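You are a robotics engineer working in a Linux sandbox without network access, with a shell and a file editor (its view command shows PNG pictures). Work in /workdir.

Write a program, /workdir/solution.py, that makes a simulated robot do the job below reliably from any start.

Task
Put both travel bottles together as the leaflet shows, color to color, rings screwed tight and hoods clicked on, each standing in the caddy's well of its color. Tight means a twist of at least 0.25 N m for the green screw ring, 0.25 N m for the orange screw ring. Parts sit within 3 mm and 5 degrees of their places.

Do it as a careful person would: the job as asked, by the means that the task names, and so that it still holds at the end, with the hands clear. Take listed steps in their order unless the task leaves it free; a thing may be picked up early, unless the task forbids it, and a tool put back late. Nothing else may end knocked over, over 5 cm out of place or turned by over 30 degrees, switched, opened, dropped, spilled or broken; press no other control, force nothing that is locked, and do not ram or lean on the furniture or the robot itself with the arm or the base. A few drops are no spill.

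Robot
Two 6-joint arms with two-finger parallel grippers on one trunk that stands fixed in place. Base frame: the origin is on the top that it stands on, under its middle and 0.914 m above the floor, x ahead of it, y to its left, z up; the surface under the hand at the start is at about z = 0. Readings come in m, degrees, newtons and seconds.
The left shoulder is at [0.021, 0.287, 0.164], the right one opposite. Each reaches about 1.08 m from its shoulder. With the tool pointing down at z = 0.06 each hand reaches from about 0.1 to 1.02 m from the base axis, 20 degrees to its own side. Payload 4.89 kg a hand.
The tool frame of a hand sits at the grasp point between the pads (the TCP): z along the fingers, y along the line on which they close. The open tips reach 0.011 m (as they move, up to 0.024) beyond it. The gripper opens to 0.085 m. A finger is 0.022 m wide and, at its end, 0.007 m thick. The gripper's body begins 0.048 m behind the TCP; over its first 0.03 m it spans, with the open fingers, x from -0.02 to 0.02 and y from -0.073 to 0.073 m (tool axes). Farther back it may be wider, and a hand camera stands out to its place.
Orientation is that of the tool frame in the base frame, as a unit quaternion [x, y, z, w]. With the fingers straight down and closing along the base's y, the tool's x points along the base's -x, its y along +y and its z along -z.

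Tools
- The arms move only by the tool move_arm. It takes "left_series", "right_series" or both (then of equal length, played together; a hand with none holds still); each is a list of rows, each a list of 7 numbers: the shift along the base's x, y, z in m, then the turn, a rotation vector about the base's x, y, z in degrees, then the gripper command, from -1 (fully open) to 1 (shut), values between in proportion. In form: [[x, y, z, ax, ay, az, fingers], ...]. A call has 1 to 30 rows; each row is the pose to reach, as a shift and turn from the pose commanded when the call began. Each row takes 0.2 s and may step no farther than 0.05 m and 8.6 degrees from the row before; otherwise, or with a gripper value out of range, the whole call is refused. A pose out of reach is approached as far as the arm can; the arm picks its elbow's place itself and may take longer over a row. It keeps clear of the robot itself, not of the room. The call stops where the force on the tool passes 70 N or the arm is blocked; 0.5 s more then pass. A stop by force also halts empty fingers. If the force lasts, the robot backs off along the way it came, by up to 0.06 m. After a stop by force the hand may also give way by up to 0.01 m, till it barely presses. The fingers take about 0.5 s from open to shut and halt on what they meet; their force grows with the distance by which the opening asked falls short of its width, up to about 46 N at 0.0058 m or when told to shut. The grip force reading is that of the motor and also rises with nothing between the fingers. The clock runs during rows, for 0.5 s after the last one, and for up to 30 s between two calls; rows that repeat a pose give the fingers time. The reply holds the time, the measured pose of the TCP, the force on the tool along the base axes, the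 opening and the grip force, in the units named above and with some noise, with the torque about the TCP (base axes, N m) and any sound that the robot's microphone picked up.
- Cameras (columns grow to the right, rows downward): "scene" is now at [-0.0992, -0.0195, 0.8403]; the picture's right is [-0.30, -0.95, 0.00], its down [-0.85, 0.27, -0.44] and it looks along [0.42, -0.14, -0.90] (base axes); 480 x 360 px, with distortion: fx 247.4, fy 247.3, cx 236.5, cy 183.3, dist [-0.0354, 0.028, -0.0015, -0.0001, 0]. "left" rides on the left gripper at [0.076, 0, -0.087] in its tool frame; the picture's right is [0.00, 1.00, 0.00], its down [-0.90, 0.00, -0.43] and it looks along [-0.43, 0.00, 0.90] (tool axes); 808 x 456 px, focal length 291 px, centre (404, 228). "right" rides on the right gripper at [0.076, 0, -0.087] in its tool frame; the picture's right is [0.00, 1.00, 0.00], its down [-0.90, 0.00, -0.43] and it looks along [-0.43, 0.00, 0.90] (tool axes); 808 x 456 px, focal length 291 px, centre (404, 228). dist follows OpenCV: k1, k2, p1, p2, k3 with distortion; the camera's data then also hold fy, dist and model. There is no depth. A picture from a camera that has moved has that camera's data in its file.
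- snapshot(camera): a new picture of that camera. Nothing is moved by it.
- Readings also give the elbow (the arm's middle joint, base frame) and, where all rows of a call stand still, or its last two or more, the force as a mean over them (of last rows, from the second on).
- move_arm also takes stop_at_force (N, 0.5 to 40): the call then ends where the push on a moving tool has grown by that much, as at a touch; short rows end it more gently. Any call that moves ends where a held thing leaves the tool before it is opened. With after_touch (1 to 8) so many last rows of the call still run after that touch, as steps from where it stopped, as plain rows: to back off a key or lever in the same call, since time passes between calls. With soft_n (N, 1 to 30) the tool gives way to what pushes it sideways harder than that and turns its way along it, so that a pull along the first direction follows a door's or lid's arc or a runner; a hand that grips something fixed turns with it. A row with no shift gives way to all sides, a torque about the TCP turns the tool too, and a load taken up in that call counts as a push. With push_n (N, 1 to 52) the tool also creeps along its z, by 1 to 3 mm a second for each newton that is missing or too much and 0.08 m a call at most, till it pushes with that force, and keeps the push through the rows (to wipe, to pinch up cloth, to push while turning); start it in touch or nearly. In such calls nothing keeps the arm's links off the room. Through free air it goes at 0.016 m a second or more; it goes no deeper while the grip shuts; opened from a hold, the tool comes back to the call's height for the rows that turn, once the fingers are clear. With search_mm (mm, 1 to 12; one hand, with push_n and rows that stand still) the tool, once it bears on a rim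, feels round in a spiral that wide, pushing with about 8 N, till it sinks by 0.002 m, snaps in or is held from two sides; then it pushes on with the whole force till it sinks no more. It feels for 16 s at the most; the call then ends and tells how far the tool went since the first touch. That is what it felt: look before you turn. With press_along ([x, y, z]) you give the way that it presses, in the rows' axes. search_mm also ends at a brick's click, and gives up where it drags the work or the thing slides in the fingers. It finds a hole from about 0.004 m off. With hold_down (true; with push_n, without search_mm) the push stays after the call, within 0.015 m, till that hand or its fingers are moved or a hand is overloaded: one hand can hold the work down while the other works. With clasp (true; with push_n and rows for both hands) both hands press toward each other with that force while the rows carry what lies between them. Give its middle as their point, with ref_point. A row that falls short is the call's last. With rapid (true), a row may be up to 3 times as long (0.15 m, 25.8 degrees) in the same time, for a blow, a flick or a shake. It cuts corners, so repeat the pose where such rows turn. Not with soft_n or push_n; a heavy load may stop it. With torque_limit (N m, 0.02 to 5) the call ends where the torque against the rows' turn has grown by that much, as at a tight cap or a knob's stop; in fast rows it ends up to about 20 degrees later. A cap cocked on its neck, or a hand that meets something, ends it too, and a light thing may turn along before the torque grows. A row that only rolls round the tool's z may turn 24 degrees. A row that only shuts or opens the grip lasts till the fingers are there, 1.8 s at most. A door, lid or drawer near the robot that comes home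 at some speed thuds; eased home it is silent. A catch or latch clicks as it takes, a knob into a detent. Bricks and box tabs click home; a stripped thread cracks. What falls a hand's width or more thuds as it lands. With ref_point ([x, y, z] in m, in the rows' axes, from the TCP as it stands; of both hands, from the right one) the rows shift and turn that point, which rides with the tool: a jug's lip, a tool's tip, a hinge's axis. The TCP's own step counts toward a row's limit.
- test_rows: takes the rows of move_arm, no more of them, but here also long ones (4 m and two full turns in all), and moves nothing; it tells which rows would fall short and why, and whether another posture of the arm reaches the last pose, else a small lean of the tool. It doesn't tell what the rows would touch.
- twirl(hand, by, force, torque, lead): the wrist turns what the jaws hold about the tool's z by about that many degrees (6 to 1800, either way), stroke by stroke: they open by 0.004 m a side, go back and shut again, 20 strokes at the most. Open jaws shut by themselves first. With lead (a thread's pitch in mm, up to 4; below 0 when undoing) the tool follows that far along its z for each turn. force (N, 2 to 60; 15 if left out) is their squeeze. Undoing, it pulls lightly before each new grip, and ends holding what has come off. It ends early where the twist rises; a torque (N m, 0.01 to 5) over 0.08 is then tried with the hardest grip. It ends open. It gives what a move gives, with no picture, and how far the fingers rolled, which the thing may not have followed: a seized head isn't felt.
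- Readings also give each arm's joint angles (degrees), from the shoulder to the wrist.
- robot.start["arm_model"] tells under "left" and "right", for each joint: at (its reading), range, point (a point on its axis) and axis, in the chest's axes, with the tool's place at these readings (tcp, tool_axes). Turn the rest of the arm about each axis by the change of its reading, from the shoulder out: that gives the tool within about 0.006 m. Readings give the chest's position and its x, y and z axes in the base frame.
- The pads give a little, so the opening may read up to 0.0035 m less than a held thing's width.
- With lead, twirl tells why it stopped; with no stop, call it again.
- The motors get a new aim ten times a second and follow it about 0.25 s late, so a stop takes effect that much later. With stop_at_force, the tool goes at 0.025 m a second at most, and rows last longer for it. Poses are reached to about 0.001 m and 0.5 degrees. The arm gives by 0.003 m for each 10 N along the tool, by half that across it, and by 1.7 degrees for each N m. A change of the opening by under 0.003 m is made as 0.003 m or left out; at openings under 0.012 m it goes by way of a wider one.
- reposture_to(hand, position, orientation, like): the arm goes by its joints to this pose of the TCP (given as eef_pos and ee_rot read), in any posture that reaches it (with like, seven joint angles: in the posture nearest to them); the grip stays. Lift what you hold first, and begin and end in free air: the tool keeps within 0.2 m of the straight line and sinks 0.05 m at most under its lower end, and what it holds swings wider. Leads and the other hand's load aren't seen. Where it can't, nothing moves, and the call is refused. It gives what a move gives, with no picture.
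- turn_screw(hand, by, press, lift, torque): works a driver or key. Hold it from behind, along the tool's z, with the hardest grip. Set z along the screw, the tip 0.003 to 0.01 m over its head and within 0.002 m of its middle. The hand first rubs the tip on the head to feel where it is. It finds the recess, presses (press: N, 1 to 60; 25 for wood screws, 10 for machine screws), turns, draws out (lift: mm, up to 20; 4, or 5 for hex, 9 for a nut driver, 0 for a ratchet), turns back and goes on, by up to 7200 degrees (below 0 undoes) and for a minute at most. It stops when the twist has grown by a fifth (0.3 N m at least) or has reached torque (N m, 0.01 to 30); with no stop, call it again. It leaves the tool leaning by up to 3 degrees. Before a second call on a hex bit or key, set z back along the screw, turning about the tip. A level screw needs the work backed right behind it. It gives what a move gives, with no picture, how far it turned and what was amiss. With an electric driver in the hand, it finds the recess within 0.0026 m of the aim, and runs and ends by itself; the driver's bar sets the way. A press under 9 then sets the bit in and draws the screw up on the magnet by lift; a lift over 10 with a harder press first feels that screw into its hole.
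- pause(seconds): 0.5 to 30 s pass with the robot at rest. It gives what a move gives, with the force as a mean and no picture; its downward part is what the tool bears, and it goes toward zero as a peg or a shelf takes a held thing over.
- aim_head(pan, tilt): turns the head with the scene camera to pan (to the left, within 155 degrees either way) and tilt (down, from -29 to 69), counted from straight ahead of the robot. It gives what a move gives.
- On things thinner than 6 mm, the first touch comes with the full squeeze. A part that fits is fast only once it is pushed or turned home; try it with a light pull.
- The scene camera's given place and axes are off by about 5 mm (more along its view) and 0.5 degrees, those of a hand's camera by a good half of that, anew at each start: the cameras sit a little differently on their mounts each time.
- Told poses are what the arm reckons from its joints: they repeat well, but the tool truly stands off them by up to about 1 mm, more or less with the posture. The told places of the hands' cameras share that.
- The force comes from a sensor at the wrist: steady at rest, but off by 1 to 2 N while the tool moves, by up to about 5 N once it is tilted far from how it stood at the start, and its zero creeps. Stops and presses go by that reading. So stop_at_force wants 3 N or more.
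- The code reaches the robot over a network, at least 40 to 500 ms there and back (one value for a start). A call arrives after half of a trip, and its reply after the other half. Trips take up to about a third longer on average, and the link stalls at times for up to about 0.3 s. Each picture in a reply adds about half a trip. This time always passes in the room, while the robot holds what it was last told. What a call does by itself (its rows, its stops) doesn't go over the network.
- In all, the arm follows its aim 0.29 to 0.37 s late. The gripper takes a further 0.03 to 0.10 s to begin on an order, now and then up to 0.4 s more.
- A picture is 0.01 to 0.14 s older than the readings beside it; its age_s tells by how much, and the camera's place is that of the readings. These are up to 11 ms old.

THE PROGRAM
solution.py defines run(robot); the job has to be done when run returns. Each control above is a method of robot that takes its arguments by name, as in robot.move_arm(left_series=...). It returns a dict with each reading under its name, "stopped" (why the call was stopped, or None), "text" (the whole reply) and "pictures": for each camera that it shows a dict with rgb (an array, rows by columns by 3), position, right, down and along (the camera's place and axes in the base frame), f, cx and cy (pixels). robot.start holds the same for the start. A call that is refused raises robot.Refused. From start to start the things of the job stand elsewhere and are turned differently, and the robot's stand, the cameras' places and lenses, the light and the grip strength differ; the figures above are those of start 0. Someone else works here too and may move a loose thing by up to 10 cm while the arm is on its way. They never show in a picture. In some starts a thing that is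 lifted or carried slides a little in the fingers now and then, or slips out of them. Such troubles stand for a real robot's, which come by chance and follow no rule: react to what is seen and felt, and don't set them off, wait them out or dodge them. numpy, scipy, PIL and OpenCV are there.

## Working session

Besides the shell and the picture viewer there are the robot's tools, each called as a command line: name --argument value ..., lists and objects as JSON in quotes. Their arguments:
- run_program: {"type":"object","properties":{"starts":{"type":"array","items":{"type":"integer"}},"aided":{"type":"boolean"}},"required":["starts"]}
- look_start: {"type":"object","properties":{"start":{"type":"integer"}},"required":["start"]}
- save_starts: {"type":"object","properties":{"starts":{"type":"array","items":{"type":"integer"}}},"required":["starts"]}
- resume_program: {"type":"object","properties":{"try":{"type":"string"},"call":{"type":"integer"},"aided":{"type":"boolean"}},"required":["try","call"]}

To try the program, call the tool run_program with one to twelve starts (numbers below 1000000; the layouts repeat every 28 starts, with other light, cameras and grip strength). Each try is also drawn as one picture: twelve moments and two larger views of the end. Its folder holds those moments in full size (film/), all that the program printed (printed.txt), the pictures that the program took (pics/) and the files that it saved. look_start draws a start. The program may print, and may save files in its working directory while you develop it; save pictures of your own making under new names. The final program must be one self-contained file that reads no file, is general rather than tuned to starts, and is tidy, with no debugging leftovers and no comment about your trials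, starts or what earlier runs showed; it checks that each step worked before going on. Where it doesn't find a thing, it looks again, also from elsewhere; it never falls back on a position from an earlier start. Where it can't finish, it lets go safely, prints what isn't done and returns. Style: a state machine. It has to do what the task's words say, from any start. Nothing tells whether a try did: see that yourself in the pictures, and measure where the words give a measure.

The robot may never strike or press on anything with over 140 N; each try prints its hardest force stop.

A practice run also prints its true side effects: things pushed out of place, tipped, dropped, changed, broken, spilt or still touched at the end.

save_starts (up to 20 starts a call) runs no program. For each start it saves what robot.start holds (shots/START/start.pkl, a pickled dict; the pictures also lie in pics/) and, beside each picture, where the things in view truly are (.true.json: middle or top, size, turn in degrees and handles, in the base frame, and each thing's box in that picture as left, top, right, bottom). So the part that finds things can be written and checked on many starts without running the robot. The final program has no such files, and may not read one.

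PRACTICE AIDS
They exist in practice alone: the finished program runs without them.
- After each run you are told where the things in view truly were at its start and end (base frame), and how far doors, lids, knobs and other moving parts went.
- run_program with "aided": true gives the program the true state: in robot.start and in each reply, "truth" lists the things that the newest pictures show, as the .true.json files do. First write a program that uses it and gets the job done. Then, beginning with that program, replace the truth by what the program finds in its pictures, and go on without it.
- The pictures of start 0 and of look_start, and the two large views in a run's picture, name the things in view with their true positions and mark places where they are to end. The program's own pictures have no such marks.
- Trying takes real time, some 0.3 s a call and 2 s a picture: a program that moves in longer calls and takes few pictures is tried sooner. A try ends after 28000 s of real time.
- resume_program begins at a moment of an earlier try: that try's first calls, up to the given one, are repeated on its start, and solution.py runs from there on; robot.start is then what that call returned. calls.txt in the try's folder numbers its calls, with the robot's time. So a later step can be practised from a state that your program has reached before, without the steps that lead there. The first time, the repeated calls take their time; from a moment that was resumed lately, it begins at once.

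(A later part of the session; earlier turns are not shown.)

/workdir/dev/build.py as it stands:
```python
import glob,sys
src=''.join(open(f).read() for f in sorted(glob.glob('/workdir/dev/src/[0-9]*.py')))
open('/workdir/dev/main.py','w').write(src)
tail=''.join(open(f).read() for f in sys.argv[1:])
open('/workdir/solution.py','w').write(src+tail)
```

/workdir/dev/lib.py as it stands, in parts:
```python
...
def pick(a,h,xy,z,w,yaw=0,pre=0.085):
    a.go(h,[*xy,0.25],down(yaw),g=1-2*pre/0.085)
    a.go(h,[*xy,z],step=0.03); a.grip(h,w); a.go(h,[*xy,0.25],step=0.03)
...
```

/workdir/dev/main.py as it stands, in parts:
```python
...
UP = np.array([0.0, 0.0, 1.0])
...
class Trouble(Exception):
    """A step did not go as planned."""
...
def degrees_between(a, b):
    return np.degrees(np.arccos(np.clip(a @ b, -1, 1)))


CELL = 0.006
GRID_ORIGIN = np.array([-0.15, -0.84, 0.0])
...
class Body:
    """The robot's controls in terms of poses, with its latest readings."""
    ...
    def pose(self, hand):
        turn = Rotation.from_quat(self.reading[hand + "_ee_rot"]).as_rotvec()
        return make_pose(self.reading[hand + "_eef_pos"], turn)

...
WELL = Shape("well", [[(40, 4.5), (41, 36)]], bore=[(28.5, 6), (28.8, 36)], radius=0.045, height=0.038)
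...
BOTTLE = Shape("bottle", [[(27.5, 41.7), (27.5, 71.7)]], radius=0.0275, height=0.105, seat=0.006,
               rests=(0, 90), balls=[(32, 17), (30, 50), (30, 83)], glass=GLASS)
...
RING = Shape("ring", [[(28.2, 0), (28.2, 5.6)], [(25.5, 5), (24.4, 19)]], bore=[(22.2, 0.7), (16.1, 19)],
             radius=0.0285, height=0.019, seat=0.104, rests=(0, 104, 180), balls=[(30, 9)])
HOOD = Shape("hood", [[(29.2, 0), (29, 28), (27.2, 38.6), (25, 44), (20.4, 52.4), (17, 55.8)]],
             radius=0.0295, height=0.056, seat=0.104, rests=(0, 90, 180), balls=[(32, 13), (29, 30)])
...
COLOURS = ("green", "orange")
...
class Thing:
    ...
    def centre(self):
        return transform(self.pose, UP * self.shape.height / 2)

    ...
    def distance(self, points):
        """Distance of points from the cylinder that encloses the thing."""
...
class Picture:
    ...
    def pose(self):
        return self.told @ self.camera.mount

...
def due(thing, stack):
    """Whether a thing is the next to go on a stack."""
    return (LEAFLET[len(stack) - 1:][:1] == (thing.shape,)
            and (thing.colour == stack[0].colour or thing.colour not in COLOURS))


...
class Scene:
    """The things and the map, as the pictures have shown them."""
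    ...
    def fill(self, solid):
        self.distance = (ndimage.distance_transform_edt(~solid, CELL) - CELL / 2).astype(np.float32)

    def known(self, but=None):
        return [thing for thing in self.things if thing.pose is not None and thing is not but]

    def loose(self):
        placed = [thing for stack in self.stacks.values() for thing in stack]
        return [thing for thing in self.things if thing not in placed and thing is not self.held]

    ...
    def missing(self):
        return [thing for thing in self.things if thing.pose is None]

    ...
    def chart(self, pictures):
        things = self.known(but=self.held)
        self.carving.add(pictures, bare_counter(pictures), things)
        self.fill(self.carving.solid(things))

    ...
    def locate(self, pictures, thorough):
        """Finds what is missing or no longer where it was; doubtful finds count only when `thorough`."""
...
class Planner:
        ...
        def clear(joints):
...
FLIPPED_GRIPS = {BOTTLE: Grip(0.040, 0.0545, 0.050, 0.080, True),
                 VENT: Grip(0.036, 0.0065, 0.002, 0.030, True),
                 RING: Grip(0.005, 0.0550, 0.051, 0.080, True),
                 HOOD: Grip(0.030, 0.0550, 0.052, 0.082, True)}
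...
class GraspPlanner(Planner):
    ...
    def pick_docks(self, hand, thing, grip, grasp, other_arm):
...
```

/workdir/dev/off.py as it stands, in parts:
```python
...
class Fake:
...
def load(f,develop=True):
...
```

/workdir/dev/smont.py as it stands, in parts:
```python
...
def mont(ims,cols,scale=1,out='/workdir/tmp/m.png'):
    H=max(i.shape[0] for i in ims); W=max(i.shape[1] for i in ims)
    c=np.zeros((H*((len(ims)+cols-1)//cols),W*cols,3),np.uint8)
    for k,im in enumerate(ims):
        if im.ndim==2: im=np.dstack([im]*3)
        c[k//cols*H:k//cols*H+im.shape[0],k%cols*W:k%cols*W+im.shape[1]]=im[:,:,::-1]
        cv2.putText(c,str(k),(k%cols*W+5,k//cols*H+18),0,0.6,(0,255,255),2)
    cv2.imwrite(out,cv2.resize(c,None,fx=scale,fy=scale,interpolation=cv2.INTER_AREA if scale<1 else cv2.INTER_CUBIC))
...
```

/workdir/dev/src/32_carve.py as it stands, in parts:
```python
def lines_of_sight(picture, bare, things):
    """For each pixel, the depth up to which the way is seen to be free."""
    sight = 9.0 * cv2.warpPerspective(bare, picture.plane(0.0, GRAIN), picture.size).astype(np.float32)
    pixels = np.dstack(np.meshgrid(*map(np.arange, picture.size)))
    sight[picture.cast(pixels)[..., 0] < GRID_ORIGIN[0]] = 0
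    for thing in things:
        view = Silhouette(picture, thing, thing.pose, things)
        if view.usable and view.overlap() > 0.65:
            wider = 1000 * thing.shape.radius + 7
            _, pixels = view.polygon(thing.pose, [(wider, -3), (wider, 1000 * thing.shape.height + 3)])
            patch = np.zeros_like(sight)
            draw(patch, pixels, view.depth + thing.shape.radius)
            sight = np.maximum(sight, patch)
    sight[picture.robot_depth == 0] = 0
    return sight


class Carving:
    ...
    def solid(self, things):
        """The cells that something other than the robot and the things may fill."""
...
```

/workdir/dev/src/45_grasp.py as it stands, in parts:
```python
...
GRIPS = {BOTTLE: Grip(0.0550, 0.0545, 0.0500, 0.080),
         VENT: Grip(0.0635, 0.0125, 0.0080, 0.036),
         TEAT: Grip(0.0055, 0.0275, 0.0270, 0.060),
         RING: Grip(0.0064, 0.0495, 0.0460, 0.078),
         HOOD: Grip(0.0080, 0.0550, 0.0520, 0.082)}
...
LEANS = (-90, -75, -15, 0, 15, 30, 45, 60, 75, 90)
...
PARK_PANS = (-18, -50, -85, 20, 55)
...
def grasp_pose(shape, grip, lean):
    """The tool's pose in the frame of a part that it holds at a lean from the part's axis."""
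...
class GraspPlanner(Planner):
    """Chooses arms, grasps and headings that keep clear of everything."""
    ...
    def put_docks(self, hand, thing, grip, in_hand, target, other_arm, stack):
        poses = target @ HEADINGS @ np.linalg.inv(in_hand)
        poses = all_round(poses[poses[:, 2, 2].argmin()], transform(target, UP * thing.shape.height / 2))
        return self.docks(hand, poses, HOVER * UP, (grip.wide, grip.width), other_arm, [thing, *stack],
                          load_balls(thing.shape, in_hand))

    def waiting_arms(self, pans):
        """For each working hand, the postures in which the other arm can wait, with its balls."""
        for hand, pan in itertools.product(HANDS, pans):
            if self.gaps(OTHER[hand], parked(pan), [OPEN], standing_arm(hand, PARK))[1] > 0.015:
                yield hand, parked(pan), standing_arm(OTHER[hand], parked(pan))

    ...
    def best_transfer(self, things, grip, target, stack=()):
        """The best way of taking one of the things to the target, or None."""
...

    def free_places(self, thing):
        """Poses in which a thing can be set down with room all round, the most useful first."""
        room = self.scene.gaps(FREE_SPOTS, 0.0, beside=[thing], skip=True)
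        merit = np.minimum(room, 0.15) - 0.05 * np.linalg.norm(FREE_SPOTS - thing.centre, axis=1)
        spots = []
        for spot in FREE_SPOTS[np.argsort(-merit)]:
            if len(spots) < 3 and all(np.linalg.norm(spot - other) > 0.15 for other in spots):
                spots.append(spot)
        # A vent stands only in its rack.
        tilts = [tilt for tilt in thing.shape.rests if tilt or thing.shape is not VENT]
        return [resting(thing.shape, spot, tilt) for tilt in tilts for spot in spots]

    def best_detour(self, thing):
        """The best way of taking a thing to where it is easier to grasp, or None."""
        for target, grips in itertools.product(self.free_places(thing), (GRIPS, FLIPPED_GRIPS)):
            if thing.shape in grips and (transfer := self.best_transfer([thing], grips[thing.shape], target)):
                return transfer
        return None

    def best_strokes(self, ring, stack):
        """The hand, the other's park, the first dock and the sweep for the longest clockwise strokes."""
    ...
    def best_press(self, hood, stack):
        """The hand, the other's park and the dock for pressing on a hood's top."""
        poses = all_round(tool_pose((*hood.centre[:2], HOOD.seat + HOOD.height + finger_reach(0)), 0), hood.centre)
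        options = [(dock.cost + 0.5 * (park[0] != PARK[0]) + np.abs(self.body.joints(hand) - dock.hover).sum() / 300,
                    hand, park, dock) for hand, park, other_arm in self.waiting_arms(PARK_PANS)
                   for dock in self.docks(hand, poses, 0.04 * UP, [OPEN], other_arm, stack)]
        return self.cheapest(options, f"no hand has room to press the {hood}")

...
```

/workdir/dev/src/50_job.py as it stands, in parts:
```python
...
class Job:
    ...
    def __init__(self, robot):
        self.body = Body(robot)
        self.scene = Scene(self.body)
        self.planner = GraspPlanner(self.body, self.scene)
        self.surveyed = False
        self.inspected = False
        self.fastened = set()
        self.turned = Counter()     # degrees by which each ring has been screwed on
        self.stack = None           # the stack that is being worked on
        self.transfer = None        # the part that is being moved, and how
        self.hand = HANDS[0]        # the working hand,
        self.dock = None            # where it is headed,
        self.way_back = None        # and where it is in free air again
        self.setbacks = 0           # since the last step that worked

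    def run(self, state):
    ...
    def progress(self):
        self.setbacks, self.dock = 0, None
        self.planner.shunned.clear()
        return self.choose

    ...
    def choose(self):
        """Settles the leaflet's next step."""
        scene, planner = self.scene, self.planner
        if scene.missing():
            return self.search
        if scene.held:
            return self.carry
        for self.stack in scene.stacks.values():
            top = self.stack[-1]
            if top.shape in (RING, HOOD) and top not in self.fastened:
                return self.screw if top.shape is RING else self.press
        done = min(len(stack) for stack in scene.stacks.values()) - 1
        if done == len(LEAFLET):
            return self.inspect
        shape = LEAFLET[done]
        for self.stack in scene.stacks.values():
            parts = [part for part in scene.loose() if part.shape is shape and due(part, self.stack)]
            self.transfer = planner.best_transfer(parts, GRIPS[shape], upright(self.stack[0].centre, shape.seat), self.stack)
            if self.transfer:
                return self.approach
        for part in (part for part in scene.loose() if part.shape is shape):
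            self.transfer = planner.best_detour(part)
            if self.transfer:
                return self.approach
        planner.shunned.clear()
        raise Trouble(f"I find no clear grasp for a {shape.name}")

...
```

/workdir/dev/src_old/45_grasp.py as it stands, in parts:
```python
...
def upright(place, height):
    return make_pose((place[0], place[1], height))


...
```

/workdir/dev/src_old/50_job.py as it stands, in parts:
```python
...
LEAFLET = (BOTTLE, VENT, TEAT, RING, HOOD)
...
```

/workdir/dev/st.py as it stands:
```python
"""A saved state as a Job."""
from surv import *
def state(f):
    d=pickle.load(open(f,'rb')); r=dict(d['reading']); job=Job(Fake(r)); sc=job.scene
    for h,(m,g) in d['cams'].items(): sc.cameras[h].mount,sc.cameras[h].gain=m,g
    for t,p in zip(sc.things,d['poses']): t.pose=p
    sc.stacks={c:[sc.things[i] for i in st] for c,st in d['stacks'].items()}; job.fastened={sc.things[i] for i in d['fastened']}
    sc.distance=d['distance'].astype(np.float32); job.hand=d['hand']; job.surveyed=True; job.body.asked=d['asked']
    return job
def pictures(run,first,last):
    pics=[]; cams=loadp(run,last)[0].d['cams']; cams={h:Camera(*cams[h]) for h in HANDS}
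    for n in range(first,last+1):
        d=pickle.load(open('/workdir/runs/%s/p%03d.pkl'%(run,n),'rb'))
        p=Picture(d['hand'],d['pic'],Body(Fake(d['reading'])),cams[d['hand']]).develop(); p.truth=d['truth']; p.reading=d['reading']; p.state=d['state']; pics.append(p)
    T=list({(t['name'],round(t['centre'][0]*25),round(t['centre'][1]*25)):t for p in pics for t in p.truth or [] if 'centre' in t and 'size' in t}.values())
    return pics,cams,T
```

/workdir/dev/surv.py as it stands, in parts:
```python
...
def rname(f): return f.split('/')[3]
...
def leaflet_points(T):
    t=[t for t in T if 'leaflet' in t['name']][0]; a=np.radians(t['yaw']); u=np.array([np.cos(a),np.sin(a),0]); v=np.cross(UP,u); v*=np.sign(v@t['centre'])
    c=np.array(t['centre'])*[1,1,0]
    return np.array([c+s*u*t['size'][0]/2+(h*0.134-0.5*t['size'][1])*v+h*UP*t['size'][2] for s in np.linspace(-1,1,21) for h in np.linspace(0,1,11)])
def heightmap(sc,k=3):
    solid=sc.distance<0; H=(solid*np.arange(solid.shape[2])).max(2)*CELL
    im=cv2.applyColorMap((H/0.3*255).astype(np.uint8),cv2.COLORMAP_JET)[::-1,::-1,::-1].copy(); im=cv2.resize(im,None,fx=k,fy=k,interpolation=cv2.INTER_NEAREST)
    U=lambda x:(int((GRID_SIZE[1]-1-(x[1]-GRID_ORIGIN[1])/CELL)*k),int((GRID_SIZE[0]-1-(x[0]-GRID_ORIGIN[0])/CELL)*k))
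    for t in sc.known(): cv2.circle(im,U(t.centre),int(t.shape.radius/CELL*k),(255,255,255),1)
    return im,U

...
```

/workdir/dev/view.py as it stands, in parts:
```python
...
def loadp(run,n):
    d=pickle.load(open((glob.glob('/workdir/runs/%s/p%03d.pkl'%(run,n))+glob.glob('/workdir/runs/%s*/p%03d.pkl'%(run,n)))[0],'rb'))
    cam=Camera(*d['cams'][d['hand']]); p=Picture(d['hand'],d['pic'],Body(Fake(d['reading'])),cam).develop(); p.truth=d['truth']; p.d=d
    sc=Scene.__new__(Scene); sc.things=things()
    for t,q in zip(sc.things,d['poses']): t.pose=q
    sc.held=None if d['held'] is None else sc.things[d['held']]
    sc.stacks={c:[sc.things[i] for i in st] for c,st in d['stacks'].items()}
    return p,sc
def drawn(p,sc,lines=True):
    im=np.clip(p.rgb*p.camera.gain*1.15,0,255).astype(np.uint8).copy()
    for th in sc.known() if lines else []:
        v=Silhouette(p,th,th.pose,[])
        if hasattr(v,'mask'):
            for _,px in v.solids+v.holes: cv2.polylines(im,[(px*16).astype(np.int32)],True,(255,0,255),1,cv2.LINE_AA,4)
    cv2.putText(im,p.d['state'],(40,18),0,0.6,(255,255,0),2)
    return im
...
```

View /workdir/tmp/m.png

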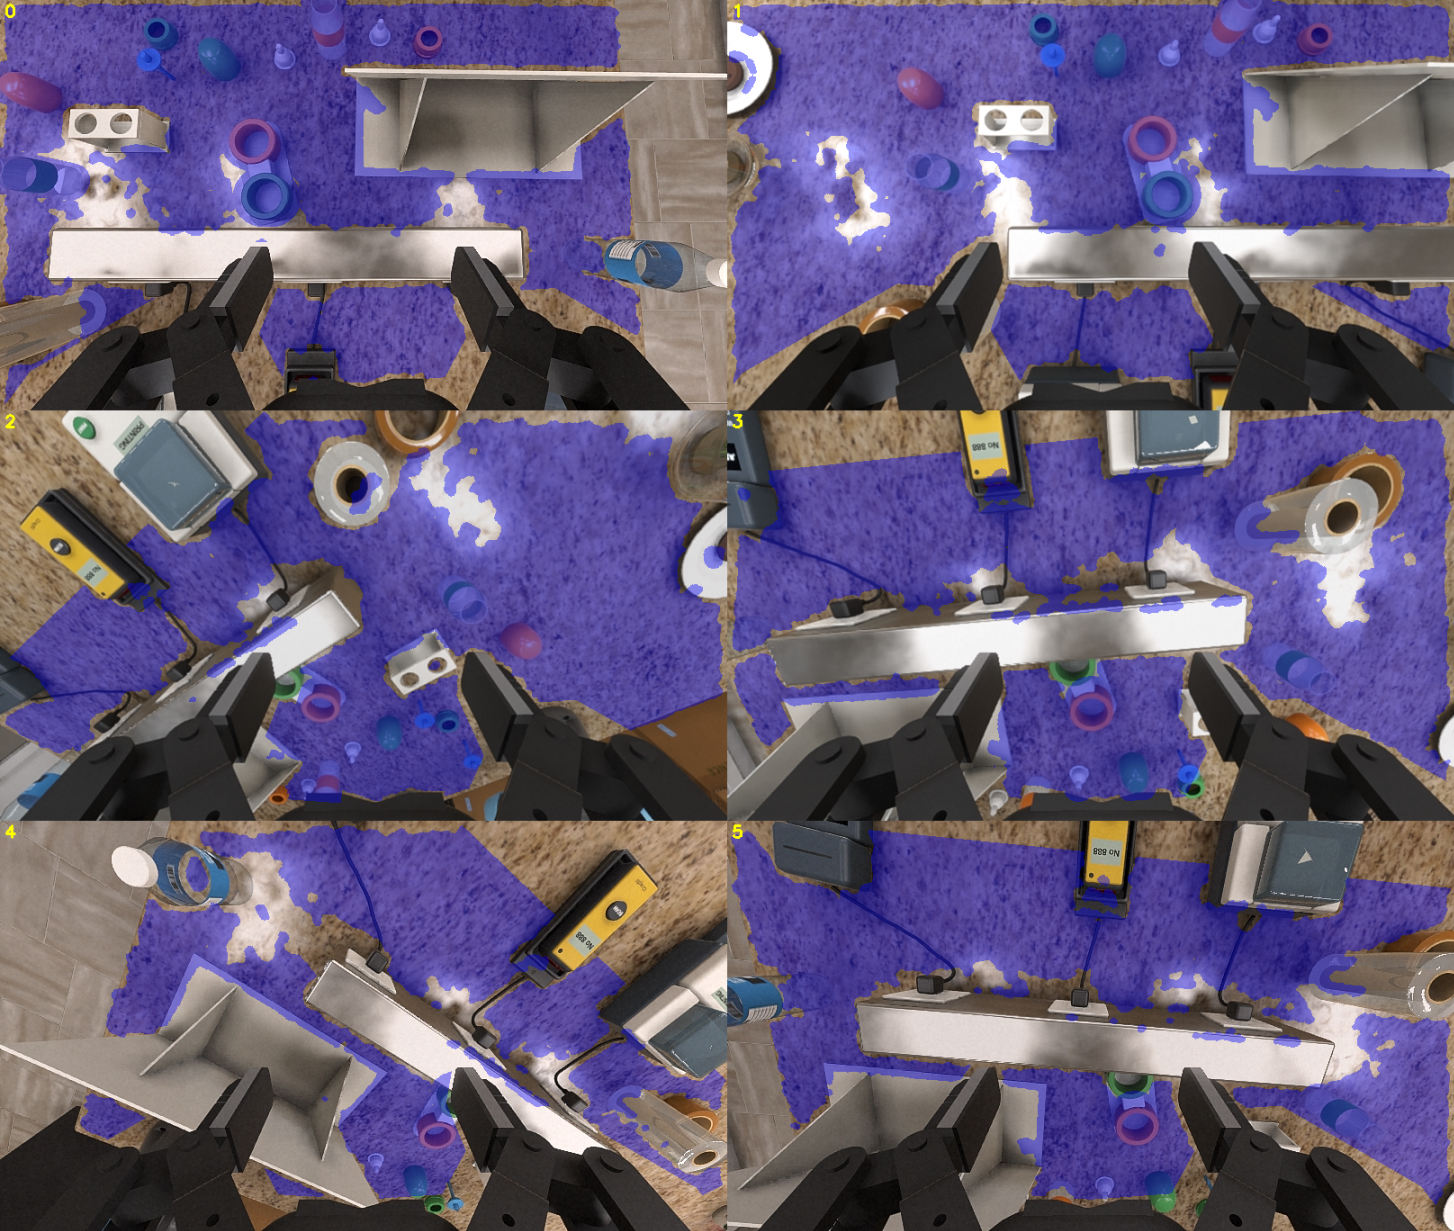

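```bash
cd /workdir; cat tmp/t43.py; cat tmp/t15.py; for s in 1 8 13 14 15 16 17 18 19 21 25; do ls runs/024_start$s/p*.pkl 2>/dev/null | wc -l; done | tr '\n' ' '
```

```text
import sys; sys.path.insert(0,'/workdir/dev'); sys.path.insert(0,'/workdir/tmp')
from surv import *
from t42 import variants
def feas(sc):
    pl=GraspPlanner(sc.body,sc); out=[]
    for shape in LEAFLET:
        for c in COLOURS:
            st=sc.stacks[c]; tgt=upright(st[0].centre,shape.seat)
            c_=[t for t in sc.loose() if due(t,st)]
            o=pl.best_transfer(c_,GRIPS[shape],tgt,st)
            if o is None: out.append('NONE%s'%c_[0].centre[:2].round(2)); th=c_[0]
            else: th=o.thing; out.append('%s%d%s:%.1f'%(o.hand[0],round(degrees_between(-o.pick.pose[:3,2],th.pose[:3,2])),'' if o.park[0]==-18 else 'p%d'%o.park[0],o.cost))
            th.pose=tgt; st.append(th)
            try:
                if shape is RING: r=pl.best_strokes(th,st); out.append('S%d'%r[3])
                if shape is HOOD: r=pl.best_press(th,st)
            except Trouble as e: out.append('NOROOM')
    return ' '.join(out)
if __name__=='__main__':
  ims=[]
  for name in sys.argv[2:]:
    f=[f for f in RUNS if rname(f)==name][0]
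    for w in sys.argv[1].split(','):
        sc,T,V=variants(f,[w]); sc.fill(V[w]); L=leaflet_points(T)
        im,U=heightmap(sc,2)
        for x in L[10::11]: cv2.circle(im,U(x),1,(255,0,255),-1)
        cv2.putText(im,name+w,(40,18),0,0.6,(255,255,255),2); ims.append(im)
        print(name,w,feas(sc),flush=True)
  mont(ims,3,1,out='/workdir/tmp/m_%s.png'%sys.argv[1])
import sys; sys.path.insert(0,'/workdir/dev')
from surv import *
def charted(f):
    pics,sc,T,bare=located(f); sc.fill(carve(pics,bare,sc.known())); return sc
if __name__=='__main__':
  for f in RUNS[int(sys.argv[1])::2]:
    sc=charted(f); pl=GraspPlanner(sc.body,sc); out=[]; t0=time.time()
    for shape in LEAFLET:
        for c in COLOURS:
            st=sc.stacks[c]; tgt=upright(st[0].centre,shape.seat)
            c_=[t for t in sc.loose() if due(t,st)]
            o=pl.best_transfer(c_,GRIPS[shape],tgt,st)
            if o is None: out.append('NONE%s'%c_[0].centre[:2].round(2)); th=c_[0]
            else: th=o.thing; out.append('%s%d%s:%.1f'%(o.hand[0],round(degrees_between(-o.pick.pose[:3,2],th.pose[:3,2])),'' if o.park[0]==-18 else 'p%d'%o.park[0],o.cost))
            th.pose=tgt; st.append(th)
            if shape is RING: r=pl.best_strokes(th,st); out.append('S%d'%r[3])
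            if shape is HOOD: r=pl.best_press(th,st)
    print(rname(f)[4:],'%.0fs'%(time.time()-t0),' '.join(out),flush=True)
21 108 24 113 121 249 24 89 24 230 88 
```

```bash
cd /workdir; python3 - <<'EOF'
p='dev/src/32_carve.py'; s=open(p).read()
s=s.replace('''        for thing in things:
            explained |= thing.distance(points) < 0.008
''','''        for thing in things:
            explained |= thing.distance(points) < 0.008
            if thing.shape is WELL:
                # The work needs the room round the wells, so one glimpse through it has to do.
                close = np.linalg.norm((points - thing.centre)[:, :2], axis=1) < 0.07
                explained |= close & (self.free[tuple(cells.T)] > 0)
''')
open(p,'w').write(s)
p='dev/src/45_grasp.py'; s=open(p).read()
s=s.replace('''    def free_places(self, thing):''','''    def reachable(self, thing, target, stack):
        """Whether some grasp would have room at the target."""
        grip = GRIPS[thing.shape]
        return any(self.put_docks(hand, thing, grip, np.linalg.inv(grasp_pose(thing.shape, grip, lean)),
                                  target, other_arm, stack)
                   for (hand, _, other_arm), lean in itertools.product(self.waiting_arms(PARK_PANS), LEANS))

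    def free_places(self, thing):''')
s=s.replace('''        # A vent stands only in its rack.
''','''        # A vent would topple from its thin tube.
''')
open(p,'w').write(s)
p='dev/src/50_job.py'; s=open(p).read()
a=s.index('        shape = LEAFLET[done]'); b=s.index('        planner.shunned.clear()\n        raise Trouble(f"I find no clear')
s=s[:a]+'''        shape, awkward = LEAFLET[done], []
        for self.stack in scene.stacks.values():
            parts = [part for part in scene.loose() if part.shape is shape and due(part, self.stack)]
            target = upright(self.stack[0].centre, shape.seat)
            self.transfer = planner.best_transfer(parts, GRIPS[shape], target, self.stack)
            if self.transfer:
                return self.approach
            awkward += [part for part in parts if planner.reachable(part, target, self.stack)]
        for part in awkward:
            self.transfer = planner.best_detour(part)
            if self.transfer:
                return self.approach
'''+s[b:]
s=s.replace('''        self.dock = None
        self.setbacks += 1
        return self.choose
''','''        self.dock = None
        self.setbacks += 1
        return self.search
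''')
open(p,'w').write(s)
EOF
python3 dev/build.py dev/tail_log.py
cat > tmp/t55.py <<'EOF'
import sys; sys.path.insert(0,'/workdir/dev'); sys.path.insert(0,'/workdir/tmp')
from st import *
def feas(sc):
    pl=GraspPlanner(sc.body,sc); out=[]
    for shape in LEAFLET:
        for c in COLOURS:
            st=sc.stacks[c]; tgt=upright(st[0].centre,shape.seat)
            c_=[t for t in sc.loose() if due(t,st)]
            o=pl.best_transfer(c_,GRIPS[shape],tgt,st)
            if o is None: out.append('NONE%s'%c_[0].centre[:2].round(2)); th=c_[0]
            else: th=o.thing; out.append('%s%d%s:%.1f'%(o.hand[0],round(degrees_between(-o.pick.pose[:3,2],th.pose[:3,2])),'' if o.park[0]==-18 else 'p%d'%o.park[0],o.cost))
            th.pose=tgt; st.append(th)
            try:
                if shape is RING: r=pl.best_strokes(th,st); out.append('S%d'%r[3])
                if shape is HOOD: r=pl.best_press(th,st)
            except Trouble as e: out.append('NOROOM')
    return ' '.join(out)
def surveyed(run,fresh=False):
    c='/workdir/tmp/sv_%s.pkl'%run
    if fresh or not os.path.exists(c):
        n=0
        while os.path.exists('/workdir/runs/%s/p%03d.pkl'%(run,n+1)) and pickle.load(open('/workdir/runs/%s/p%03d.pkl'%(run,n+1),'rb'))['state']=='survey': n+=1
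        pics,cams,T=pictures(run,1,n); sc=Scene(Body(Fake(pics[-1].reading))); sc.cameras=cams
        near=[p for p in pics[:n-8]] if run>='024' else pics
        t0=time.time(); sc.locate(near,True); m1=list(map(str,sc.missing())); e1=max(np.linalg.norm(err(t,T)) for t in sc.known()); t1=time.time()
        if len(near)<len(pics): sc.locate(pics,True)
        e2=max(np.linalg.norm(err(t,T)) for t in sc.known()); t2=time.time(); sc.chart(pics)
        print(run,n,'near: missing',m1,'err %.1f %.0fs'%(e1,t1-t0),'all: missing',list(map(str,sc.missing())),'err %.1f %.0fs chart %.0fs'%(e2,t2-t1,time.time()-t2),flush=True)
        import zlib; pickle.dump(([t.pose for t in sc.things],zlib.compress(pickle.dumps(sc.carving),1),pics[-1].reading,T),open(c,'wb'))
    import zlib; poses,z,reading,T=pickle.load(open(c,'rb')); sc=Scene(Body(Fake(reading))); sc.carving=pickle.loads(zlib.decompress(z))
    for t,q in zip(sc.things,poses): t.pose=q
    sc.fill(sc.carving.solid(sc.known())); return sc,T
if __name__=='__main__':
    runs=sorted(glob.glob('/workdir/runs/024_*'),key=lambda f:int(f.split('start')[1]))
    for f in runs[int(sys.argv[1])::2]:
        sc,T=surveyed(rname(f),len(sys.argv)>2)
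        if not sc.missing(): print('   ',rname(f),feas(sc),flush=True)
EOF
export OMP_NUM_THREADS=1; (python3 tmp/t55.py 0 1 > tmp/a.txt 2>&1 &) ; python3 tmp/t55.py 1 1 > tmp/b.txt 2>&1; sleep 20; cat tmp/a.txt tmp/b.txt
```

```text
024_start1 21 near: missing [] err 1.5 7s all: missing [] err 1.7 4s chart 4s
    024_start1 l15:1.2 l15:1.3 r15:1.0 l0:0.5 r15:1.1 l15:1.2 l15:1.2 S100 l15:1.5 S169 r15:1.6 l0:0.7
024_start8 24 near: missing [] err 1.3 10s all: missing [] err 1.6 5s chart 4s
    024_start8 r15:1.3 r0:0.5 l0:0.4 r0:0.6 r0:0.7 l15:1.6 r0:0.6 S170 r0:0.5 S170 r0:0.7 l15:1.2
024_start14 24 near: missing [] err 1.6 8s all: missing [] err 1.8 5s chart 4s
    024_start14 r0:0.7 r0:0.5 r0:0.4 l0:0.4 l0:0.6 r30:2.2 l0:0.5 S170 l15:1.4 S170 l30:2.1 r0:0.7
024_start16 24 near: missing [] err 7.1 12s all: missing [] err 7.1 5s chart 4s
    024_start16 l0:0.6 l15:1.4 r0:0.4 r0:0.5 r0:0.5 r0:0.5 r15:1.4 S170 l15:1.3 S170 r0:0.8 l0:0.5
024_start18 24 near: missing [] err 1.4 7s all: missing [] err 1.4 5s chart 4s
    024_start18 l0:0.6 l0:0.7 r0:0.4 r0:0.4 r0:0.5 l15:1.1 r0:0.7 S169 l30:2.3 S170 r30:2.6 r15:1.3
024_start21 24 near: missing [] err 1.4 7s all: missing [] err 1.8 5s chart 4s
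    024_start21 r0:0.7 l0:0.7 r0:0.4 l0:0.7 r0:0.4 l30:2.2 r0:0.6 S170 l30:2.3 S170 l0:0.7 l0:0.8
024_start2 24 near: missing [] err 1.6 8s all: missing [] err 1.8 5s chart 4s
    024_start2 r15:3.6 r0:0.4 l0:0.9 r0:1.2 r0:1.2 l0:0.7 l0p-85:3.5 S60 l15:1.4 S170 l0:3.8 r0:0.7
024_start13 24 near: missing [] err 1.5 7s all: missing [] err 1.6 5s chart 4s
    024_start13 r0:0.4 l0:0.6 r0:0.4 l0:0.4 l0:0.6 l15:1.3 r15:1.4 S170 l15:1.3 S169 r0:0.5 l0:0.6
024_start15 24 near: missing [] err 1.2 7s all: missing [] err 1.3 5s chart 4s
    024_start15 r0:0.4 r0:0.5 r0:0.4 l0:0.4 r0:0.5 r0:0.6 r0:0.6 S170 l15:1.4 S170 r30:2.3 r15:1.2
024_start17 24 near: missing [] err 2.1 9s all: missing [] err 2.0 5s chart 4s
    024_start17 r0:0.8 l30:2.2 l0:0.5 l0:0.5 r0:0.4 l0:0.6 r0:0.7 S170 l15:1.3 S170 l0:0.7 l0:0.5
024_start19 24 near: missing [] err 1.8 8s all: missing [] err 1.7 5s chart 4s
    024_start19 l0:0.5 l0:0.6 r30:2.2 r75:7.6 l15:1.2 l15:1.8 r0:0.7 S169 l15:1.4 S169 r0:0.5 l0:0.7
024_start25 24 near: missing [] err 1.8 6s all: missing [] err 1.9 5s chart 4s
    024_start25 r0:0.4 l0:0.7 r0:0.4 r15:1.4 l0:1.1 l15:1.4 l0:0.5 S170 l15:1.6 S170 r0:0.7 r15:2.1
```

```bash
cd /workdir; cat > tmp/t56.py <<'EOF'
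import sys; sys.path.insert(0,'/workdir/dev'); sys.path.insert(0,'/workdir/tmp')
from t55 import *
sc,T=surveyed('024_start16')
for t in sc.known(): print(t,t.centre.round(3),err(t,T).round(1))
job=state('/workdir/runs/024_start16/s166.pkl'); sc=job.scene; pl=job.planner
im,U=heightmap(sc,3)
for t in sc.known(): print(t,t.centre.round(3),'%.0f'%t.tilt,t.pose[:3,2].round(2))
th=[t for t in sc.loose() if t.shape is BOTTLE][0]
for grips in (GRIPS,FLIPPED_GRIPS):
  for hand,park,oa in pl.waiting_arms(PARK_PANS[:2]):
    out=[]
    for lean in LEANS:
        g=grasp_pose(BOTTLE,grips[BOTTLE],lean); out.append('%d:%d/%d'%(lean,len(pl.pick_docks(hand,th,grips[BOTTLE],g,oa)),len(pl.put_docks(hand,th,grips[BOTTLE],np.linalg.inv(g),upright(sc.stacks['orange'][0].centre,0.006),oa,sc.stacks['orange']))))
    print(hand,park[0],' '.join(out))
import re
ns=[int(f[-7:-4]) for f in sorted(glob.glob('/workdir/runs/024_start16/p*.pkl'))]
ims=[im]
for n in (62,64,65):
    p,s2=loadp('024_start16',n); ims.append(drawn(p,s2))
mont(ims,2,1,out='/workdir/tmp/m.png')
EOF
OMP_NUM_THREADS=1 python3 tmp/t56.py; grep -v '^   #' runs/024_start16/log.txt | sed -n 1,70p | cut -c1-150
```

```text
green well [0.328 0.134 0.019] [ 0.1 -1.1  0. ]
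orange well [0.338 0.034 0.019] [-0.2 -1.4  0. ]
green bottle [ 0.33  -0.176  0.052] [-0.5 -1.  -0.5]
orange bottle [0.213 0.334 0.052] [-0.5 -1.  -0.5]
green hood [ 0.314 -0.294  0.028] [ 0.7 -1.   0. ]
orange hood [ 0.155 -0.116  0.028] [ 0.6 -1.1  0. ]
green ring [ 0.143 -0.213  0.01 ] [ 0.4 -1.1 -0.5]
orange ring [0.31  0.447 0.01 ] [-0.9 -7.  -0.5]
blue vent [0.491 0.156 0.036] [-0.2 -0.3  0.5]
blue vent [ 0.479 -0.28   0.036] [ 0.2 -0.9  0.5]
grey teat [0.31 0.26 0.02] [-0.2 -0.6  0. ]
grey teat [0.228 0.131 0.02 ] [-0.6 -0.6  0. ]
green well [0.329 0.131 0.019] 0 [0. 0. 1.]
orange well [0.338 0.034 0.019] 0 [0. 0. 1.]
green bottle [0.329 0.131 0.058] 0 [0. 0. 1.]
orange bottle [0.319 0.307 0.028] 90 [0.91 0.42 0.  ]
green hood [ 0.314 -0.294  0.028] 0 [0. 0. 1.]
orange hood [ 0.154 -0.116  0.028] 0 [0. 0. 1.]
green ring [ 0.143 -0.213  0.01 ] 0 [0. 0. 1.]
orange ring [0.31  0.453 0.01 ] 0 [0. 0. 1.]
blue vent [ 0.479 -0.28   0.036] 0 [0. 0. 1.]
blue vent [0.491 0.156 0.036] 0 [0. 0. 1.]
grey teat [0.31 0.26 0.02] 0 [0. 0. 1.]
grey teat [0.228 0.132 0.02 ] 0 [0. 0. 1.]
left -18.0 -90:0/1 -75:0/5 -15:0/34 0:0/34 15:0/34 30:0/23 45:0/19 60:0/10 75:0/0 90:0/0
left -50.0 -90:0/1 -75:0/5 -15:0/34 0:0/34 15:0/34 30:0/23 45:0/19 60:0/10 75:0/0 90:0/0
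right -18.0 -90:0/2 -75:0/4 -15:0/34 0:0/34 15:0/34 30:0/25 45:0/21 60:0/15 75:0/0 90:0/0
right -50.0 -90:0/2 -75:0/4 -15:0/34 0:0/34 15:0/34 30:0/25 45:0/22 60:0/15 75:0/0 90:0/0
left -18.0 -90:0/0 -75:0/0 -15:0/0 0:0/0 15:0/0 30:0/0 45:0/0 60:0/0 75:0/0 90:0/2
left -50.0 -90:0/0 -75:0/0 -15:0/0 0:0/0 15:0/0 30:0/0 45:0/0 60:0/0 75:0/0 90:0/2
right -18.0 -90:0/0 -75:0/0 -15:0/0 0:0/0 15:0/0 30:0/0 45:0/0 60:0/0 75:0/0 90:0/2
right -50.0 -90:0/0 -75:0/0 -15:0/0 0:0/0 15:0/0 30:0/0 45:0/0 60:0/0 75:0/0 90:0/2
SURVEY #0 real 0
   sits orange bottle False 
CHOOSE #51 real 548
APPROACH #51 real 550
   green bottle 329.3 -176.0 52.5 tilt 0 left lean 0 tries 2  park -18.0 cost 0.6
   pic 25 #53
   fit  green bottle dof 2 score 0.37 moved 0.2 0.0 0.0 foot 0.2 0.0 0.0 tilt 0.0 ERR -0.5 -0.9 -0.5 tilt 0 yaw -138.0
TROUBLE the green bottle is not where it was
RECOVER #53 real 577
SEARCH #53 real 577
   search green bottle  0.92 329.8 -175.8 52.5 tilt 0
   search orange bottle  0.79 319.4 307.2 27.5 tilt 90
   search orange bottle  0.83 319.2 306.9 27.5 tilt 90
   sits orange bottle False 
   search orange bottle H 0.83 319.2 306.9 27.5 tilt 90
CHOOSE #100 real 699
APPROACH #100 real 701
   green bottle 329.8 -176.0 52.5 tilt 0 left lean 0 tries 2  park -18.0 cost 0.6
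   pic 46 #105
   fit  green bottle dof 2 score 0.26 moved -0.4 -0.1 0.0 foot -0.4 -0.1 0.0 tilt 0.0 ERR -0.7 -1.0 -0.5 tilt 0 yaw -138.0
TROUBLE the green bottle is not where it was
RECOVER #105 real 725
SEARCH #105 real 725
   search green bottle  0.87 329.6 -176.1 52.5 tilt 0
   search green hood  0.92 313.6 -293.6 28.0 tilt 0
CHOOSE #146 real 830
APPROACH #146 real 832
   green bottle 329.4 -176.0 52.5 tilt 0 left lean 0 tries 2  park -18.0 cost 0.6
   pic 66 #151
   fit  green bottle dof 2 score 0.47 moved 0.3 0.1 0.0 foot 0.3 0.1 0.0 tilt 0.0 ERR -0.3 -0.9 -0.5 tilt 0 yaw -138.0
GRASP #151 real 853
   pic 67 #154
   fit  green bottle dof 2 score 0.74 moved 0.2 0.2 0.0 foot 0.2 0.2 0.0 tilt 0.0 ERR -0.2 -0.7 -0.5 tilt 0 yaw -138.0
   pic 68 #158
   fit  green bottle dof 5 score 0.75 moved -0.2 -0.3 -0.2 foot -0.2 -0.8 -0.2 tilt 0.6 ERR 0.6 -1.3 0.4 tilt 0 yaw -138.0
CARRY #158 real 868
SEAT #159 real 873
   pic 69 #160
   fit  green bottle dof 5 score 0.66 moved -0.4 -0.3 -0.8 foot 0.0 -1.1 -0.8 tilt 0.9 ERR 0.3 -1.1 -0.5 tilt 0 yaw -108.0
   fit  green well dof 2 score 0.84 moved 0.2 -0.2 0.0 foot 0.2 -0.2 0.0 tilt 0.0 ERR 0.2 -1.2 0.0 tilt 0 yaw -84.0
VERIFY #165 real 891
   pic 70 #166
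   fit  green well dof 2 score 0.88 moved 1.1 -2.2 0.0 foot 1.1 -2.2 0.0 tilt 0.0 ERR 1.4 -3.4 0.0 tilt 0 yaw -84.0
   fit  green bottle dof 2 score 0.84 moved -2.1 2.0 0.0 foot -2.1 2.0 0.0 tilt 0.0 ERR 0.0 -0.7 -0.5 tilt 0 yaw -108.0
   sits green bottle True 
CHOOSE #166 real 892
TROUBLE I find no clear grasp for a bottle
RECOVER #166 real 897
SEARCH #166 real 897
CHOOSE #187 real 946
TROUBLE I find no clear grasp for a bottle
RECOVER #187 real 950
SEARCH #187 real 950
CHOOSE #227 real 1054
TROUBLE I find no clear grasp for a bottle
RECOVER #227 real 1058
SEARCH #227 real 1058
   search orange ring  0.00 
   search orange ring  0.45 310.8 444.8 9.5 tilt 0
   search orange ring H 0.58 310.5 453.5 9.7 tilt 1
TROUBLE I cannot find the orange ring
RECOVER #267 real 1161
SEARCH #267 real 1161
   search orange ring  0.47 311.9 451.0 9.5 tilt 180
   search orange ring  0.66 310.4 453.4 9.5 tilt 0
   search orange ring H 0.66 310.4 453.4 9.5 tilt 0
CHOOSE #304 real 1254
TROUBLE I find no clear grasp for a bottle
RECOVER #304 real 1258
SEARCH #304 real 1258
```

View /workdir/tmp/m.png

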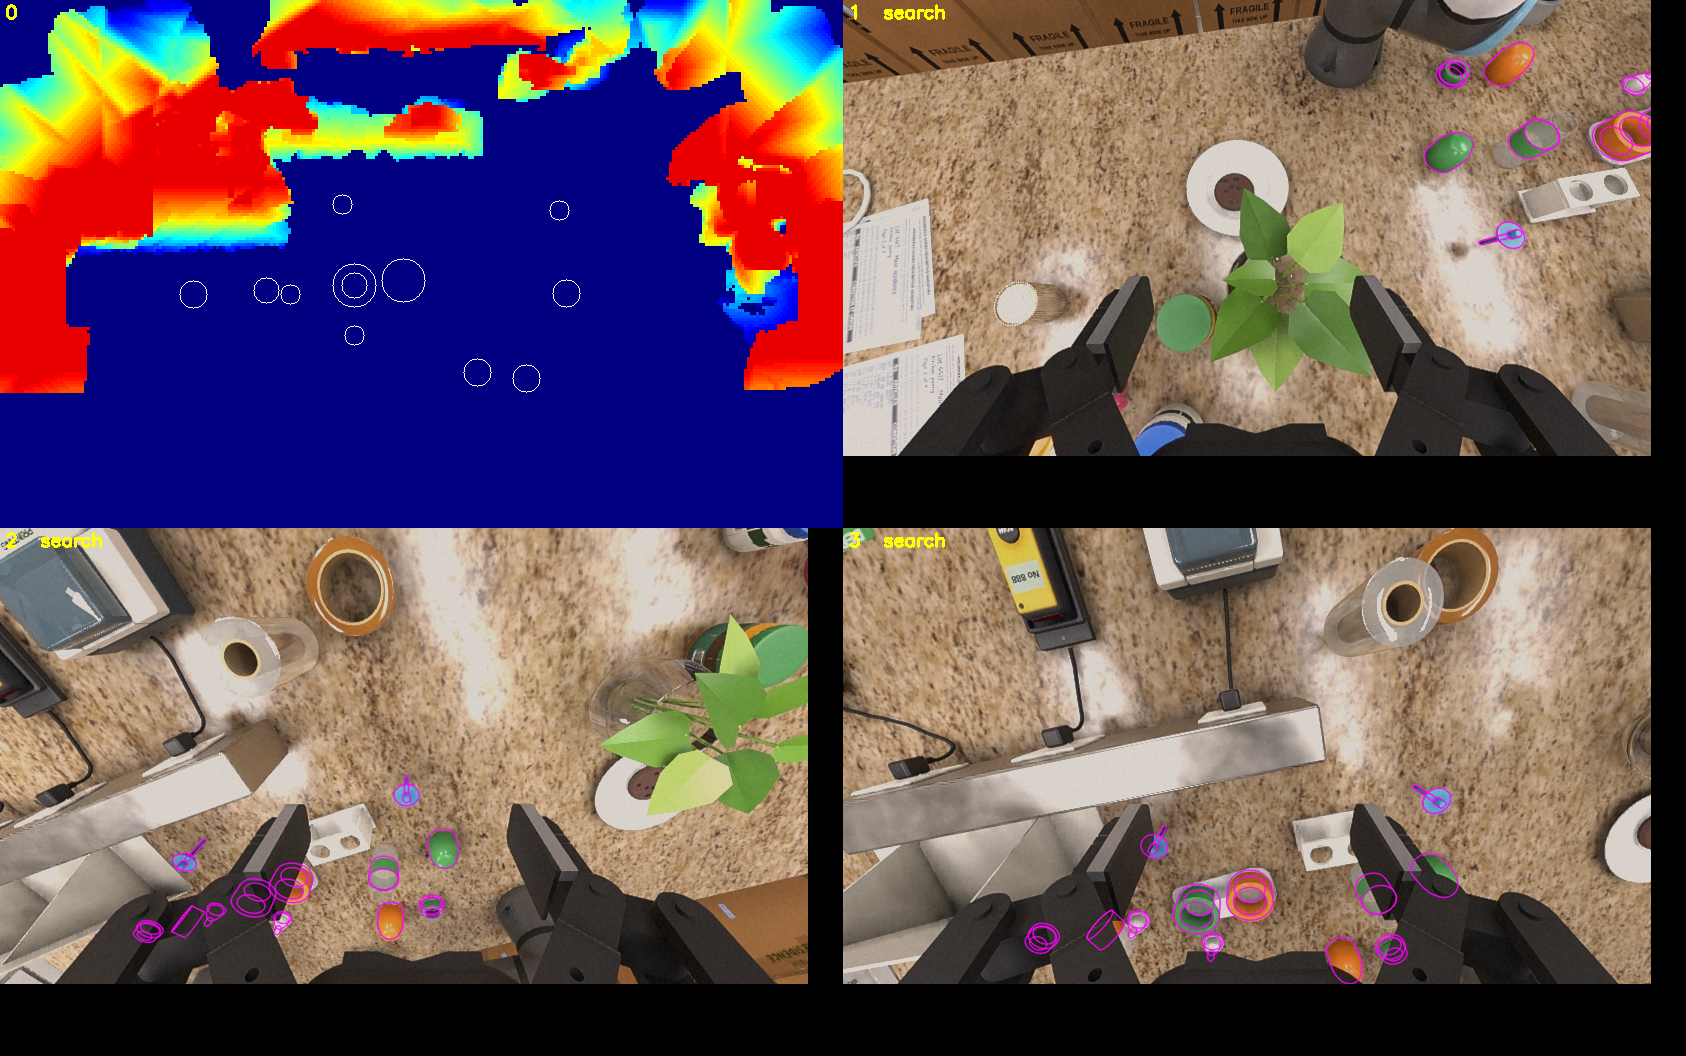

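```bash
cd /workdir; cat > tmp/t57.py <<'EOF'
import sys; sys.path.insert(0,'/workdir/dev'); sys.path.insert(0,'/workdir/tmp')
from t55 import *
def stand_points(T):
    t=[t for t in T if 'drying' in t['name']][0]; a=np.radians(t['yaw']); u=np.array([np.cos(a),np.sin(a),0]); v=np.cross(UP,u); c=np.array(t['centre'])*[1,1,0]
    return np.array([c+s*u*t['size'][0]/2+w*v*0.022+UP*t['size'][2] for s in np.linspace(-0.9,0.9,7) for w in (-1,0,1)]),t
def dist(sc,P): return ndimage.map_coordinates(sc.distance,((P-GRID_ORIGIN)/CELL).T,order=1)
if __name__=='__main__':
  ims=[]
  for f in sorted(glob.glob('/workdir/runs/024_*'),key=lambda f:int(f.split('start')[1])):
    sc,T=surveyed(rname(f)); P,t=stand_points(T); L=leaflet_points(T)
    near=min((np.linalg.norm((th.centre-P)[:,:2],axis=1).min()-th.shape.radius,str(th)) for th in sc.known())
    print(rname(f),np.round(t['centre'],2),'stand',np.sort(1000*dist(sc,P))[[0,10,-1]].round(),'leaflet',np.sort(1000*dist(sc,L))[[-20,-5,-1]].round(),'nearest part %.3f %s'%near)
    im,U=heightmap(sc,2)
    for x in P: cv2.circle(im,U(x),1,(255,0,255),-1)
    cv2.putText(im,rname(f),(40,18),0,0.6,(255,255,255),2); ims.append(im)
  mont(ims,3,1,out='/workdir/tmp/m.png')
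EOF
OMP_NUM_THREADS=1 python3 tmp/t57.py
```

```text
024_start1 [ 0.38 -0.08  0.03] stand [-3.  4.  9.] leaflet [13. 15. 18.] nearest part 0.075 blue vent
024_start2 [ 0.43 -0.28  0.03] stand [-3. -3. 12.] leaflet [ 8. 13. 17.] nearest part 0.067 green bottle
024_start8 [ 0.43 -0.32  0.03] stand [-3. -1. 10.] leaflet [17. 33. 49.] nearest part 0.038 green hood
024_start13 [ 0.43 -0.12  0.03] stand [ 1. 12. 30.] leaflet [ 8. 17. 20.] nearest part 0.046 green well
024_start14 [ 0.43 -0.22  0.03] stand [-3.  3. 30.] leaflet [11. 23. 35.] nearest part 0.017 blue vent
024_start15 [ 0.43 -0.22  0.03] stand [-3. -1.  7.] leaflet [10. 16. 21.] nearest part 0.042 grey teat
024_start16 [ 0.43 -0.12  0.03] stand [134. 158. 189.] leaflet [10. 18. 25.] nearest part 0.051 green bottle
024_start17 [ 0.43 -0.12  0.03] stand [-3. -0.  7.] leaflet [ 9. 17. 20.] nearest part 0.065 blue vent
024_start18 [ 0.43 -0.18  0.03] stand [-3.  4. 19.] leaflet [11. 19. 25.] nearest part 0.055 orange well
024_start19 [ 0.42 -0.13  0.03] stand [-3.  5. 15.] leaflet [ 7. 15. 21.] nearest part 0.011 blue vent
024_start21 [ 0.38 -0.08  0.03] stand [-2.  6. 34.] leaflet [ 8. 17. 28.] nearest part 0.038 green bottle
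024_start25 [ 0.38 -0.08  0.03] stand [-2.  5. 21.] leaflet [ 8. 17. 23.] nearest part 0.034 blue vent
```

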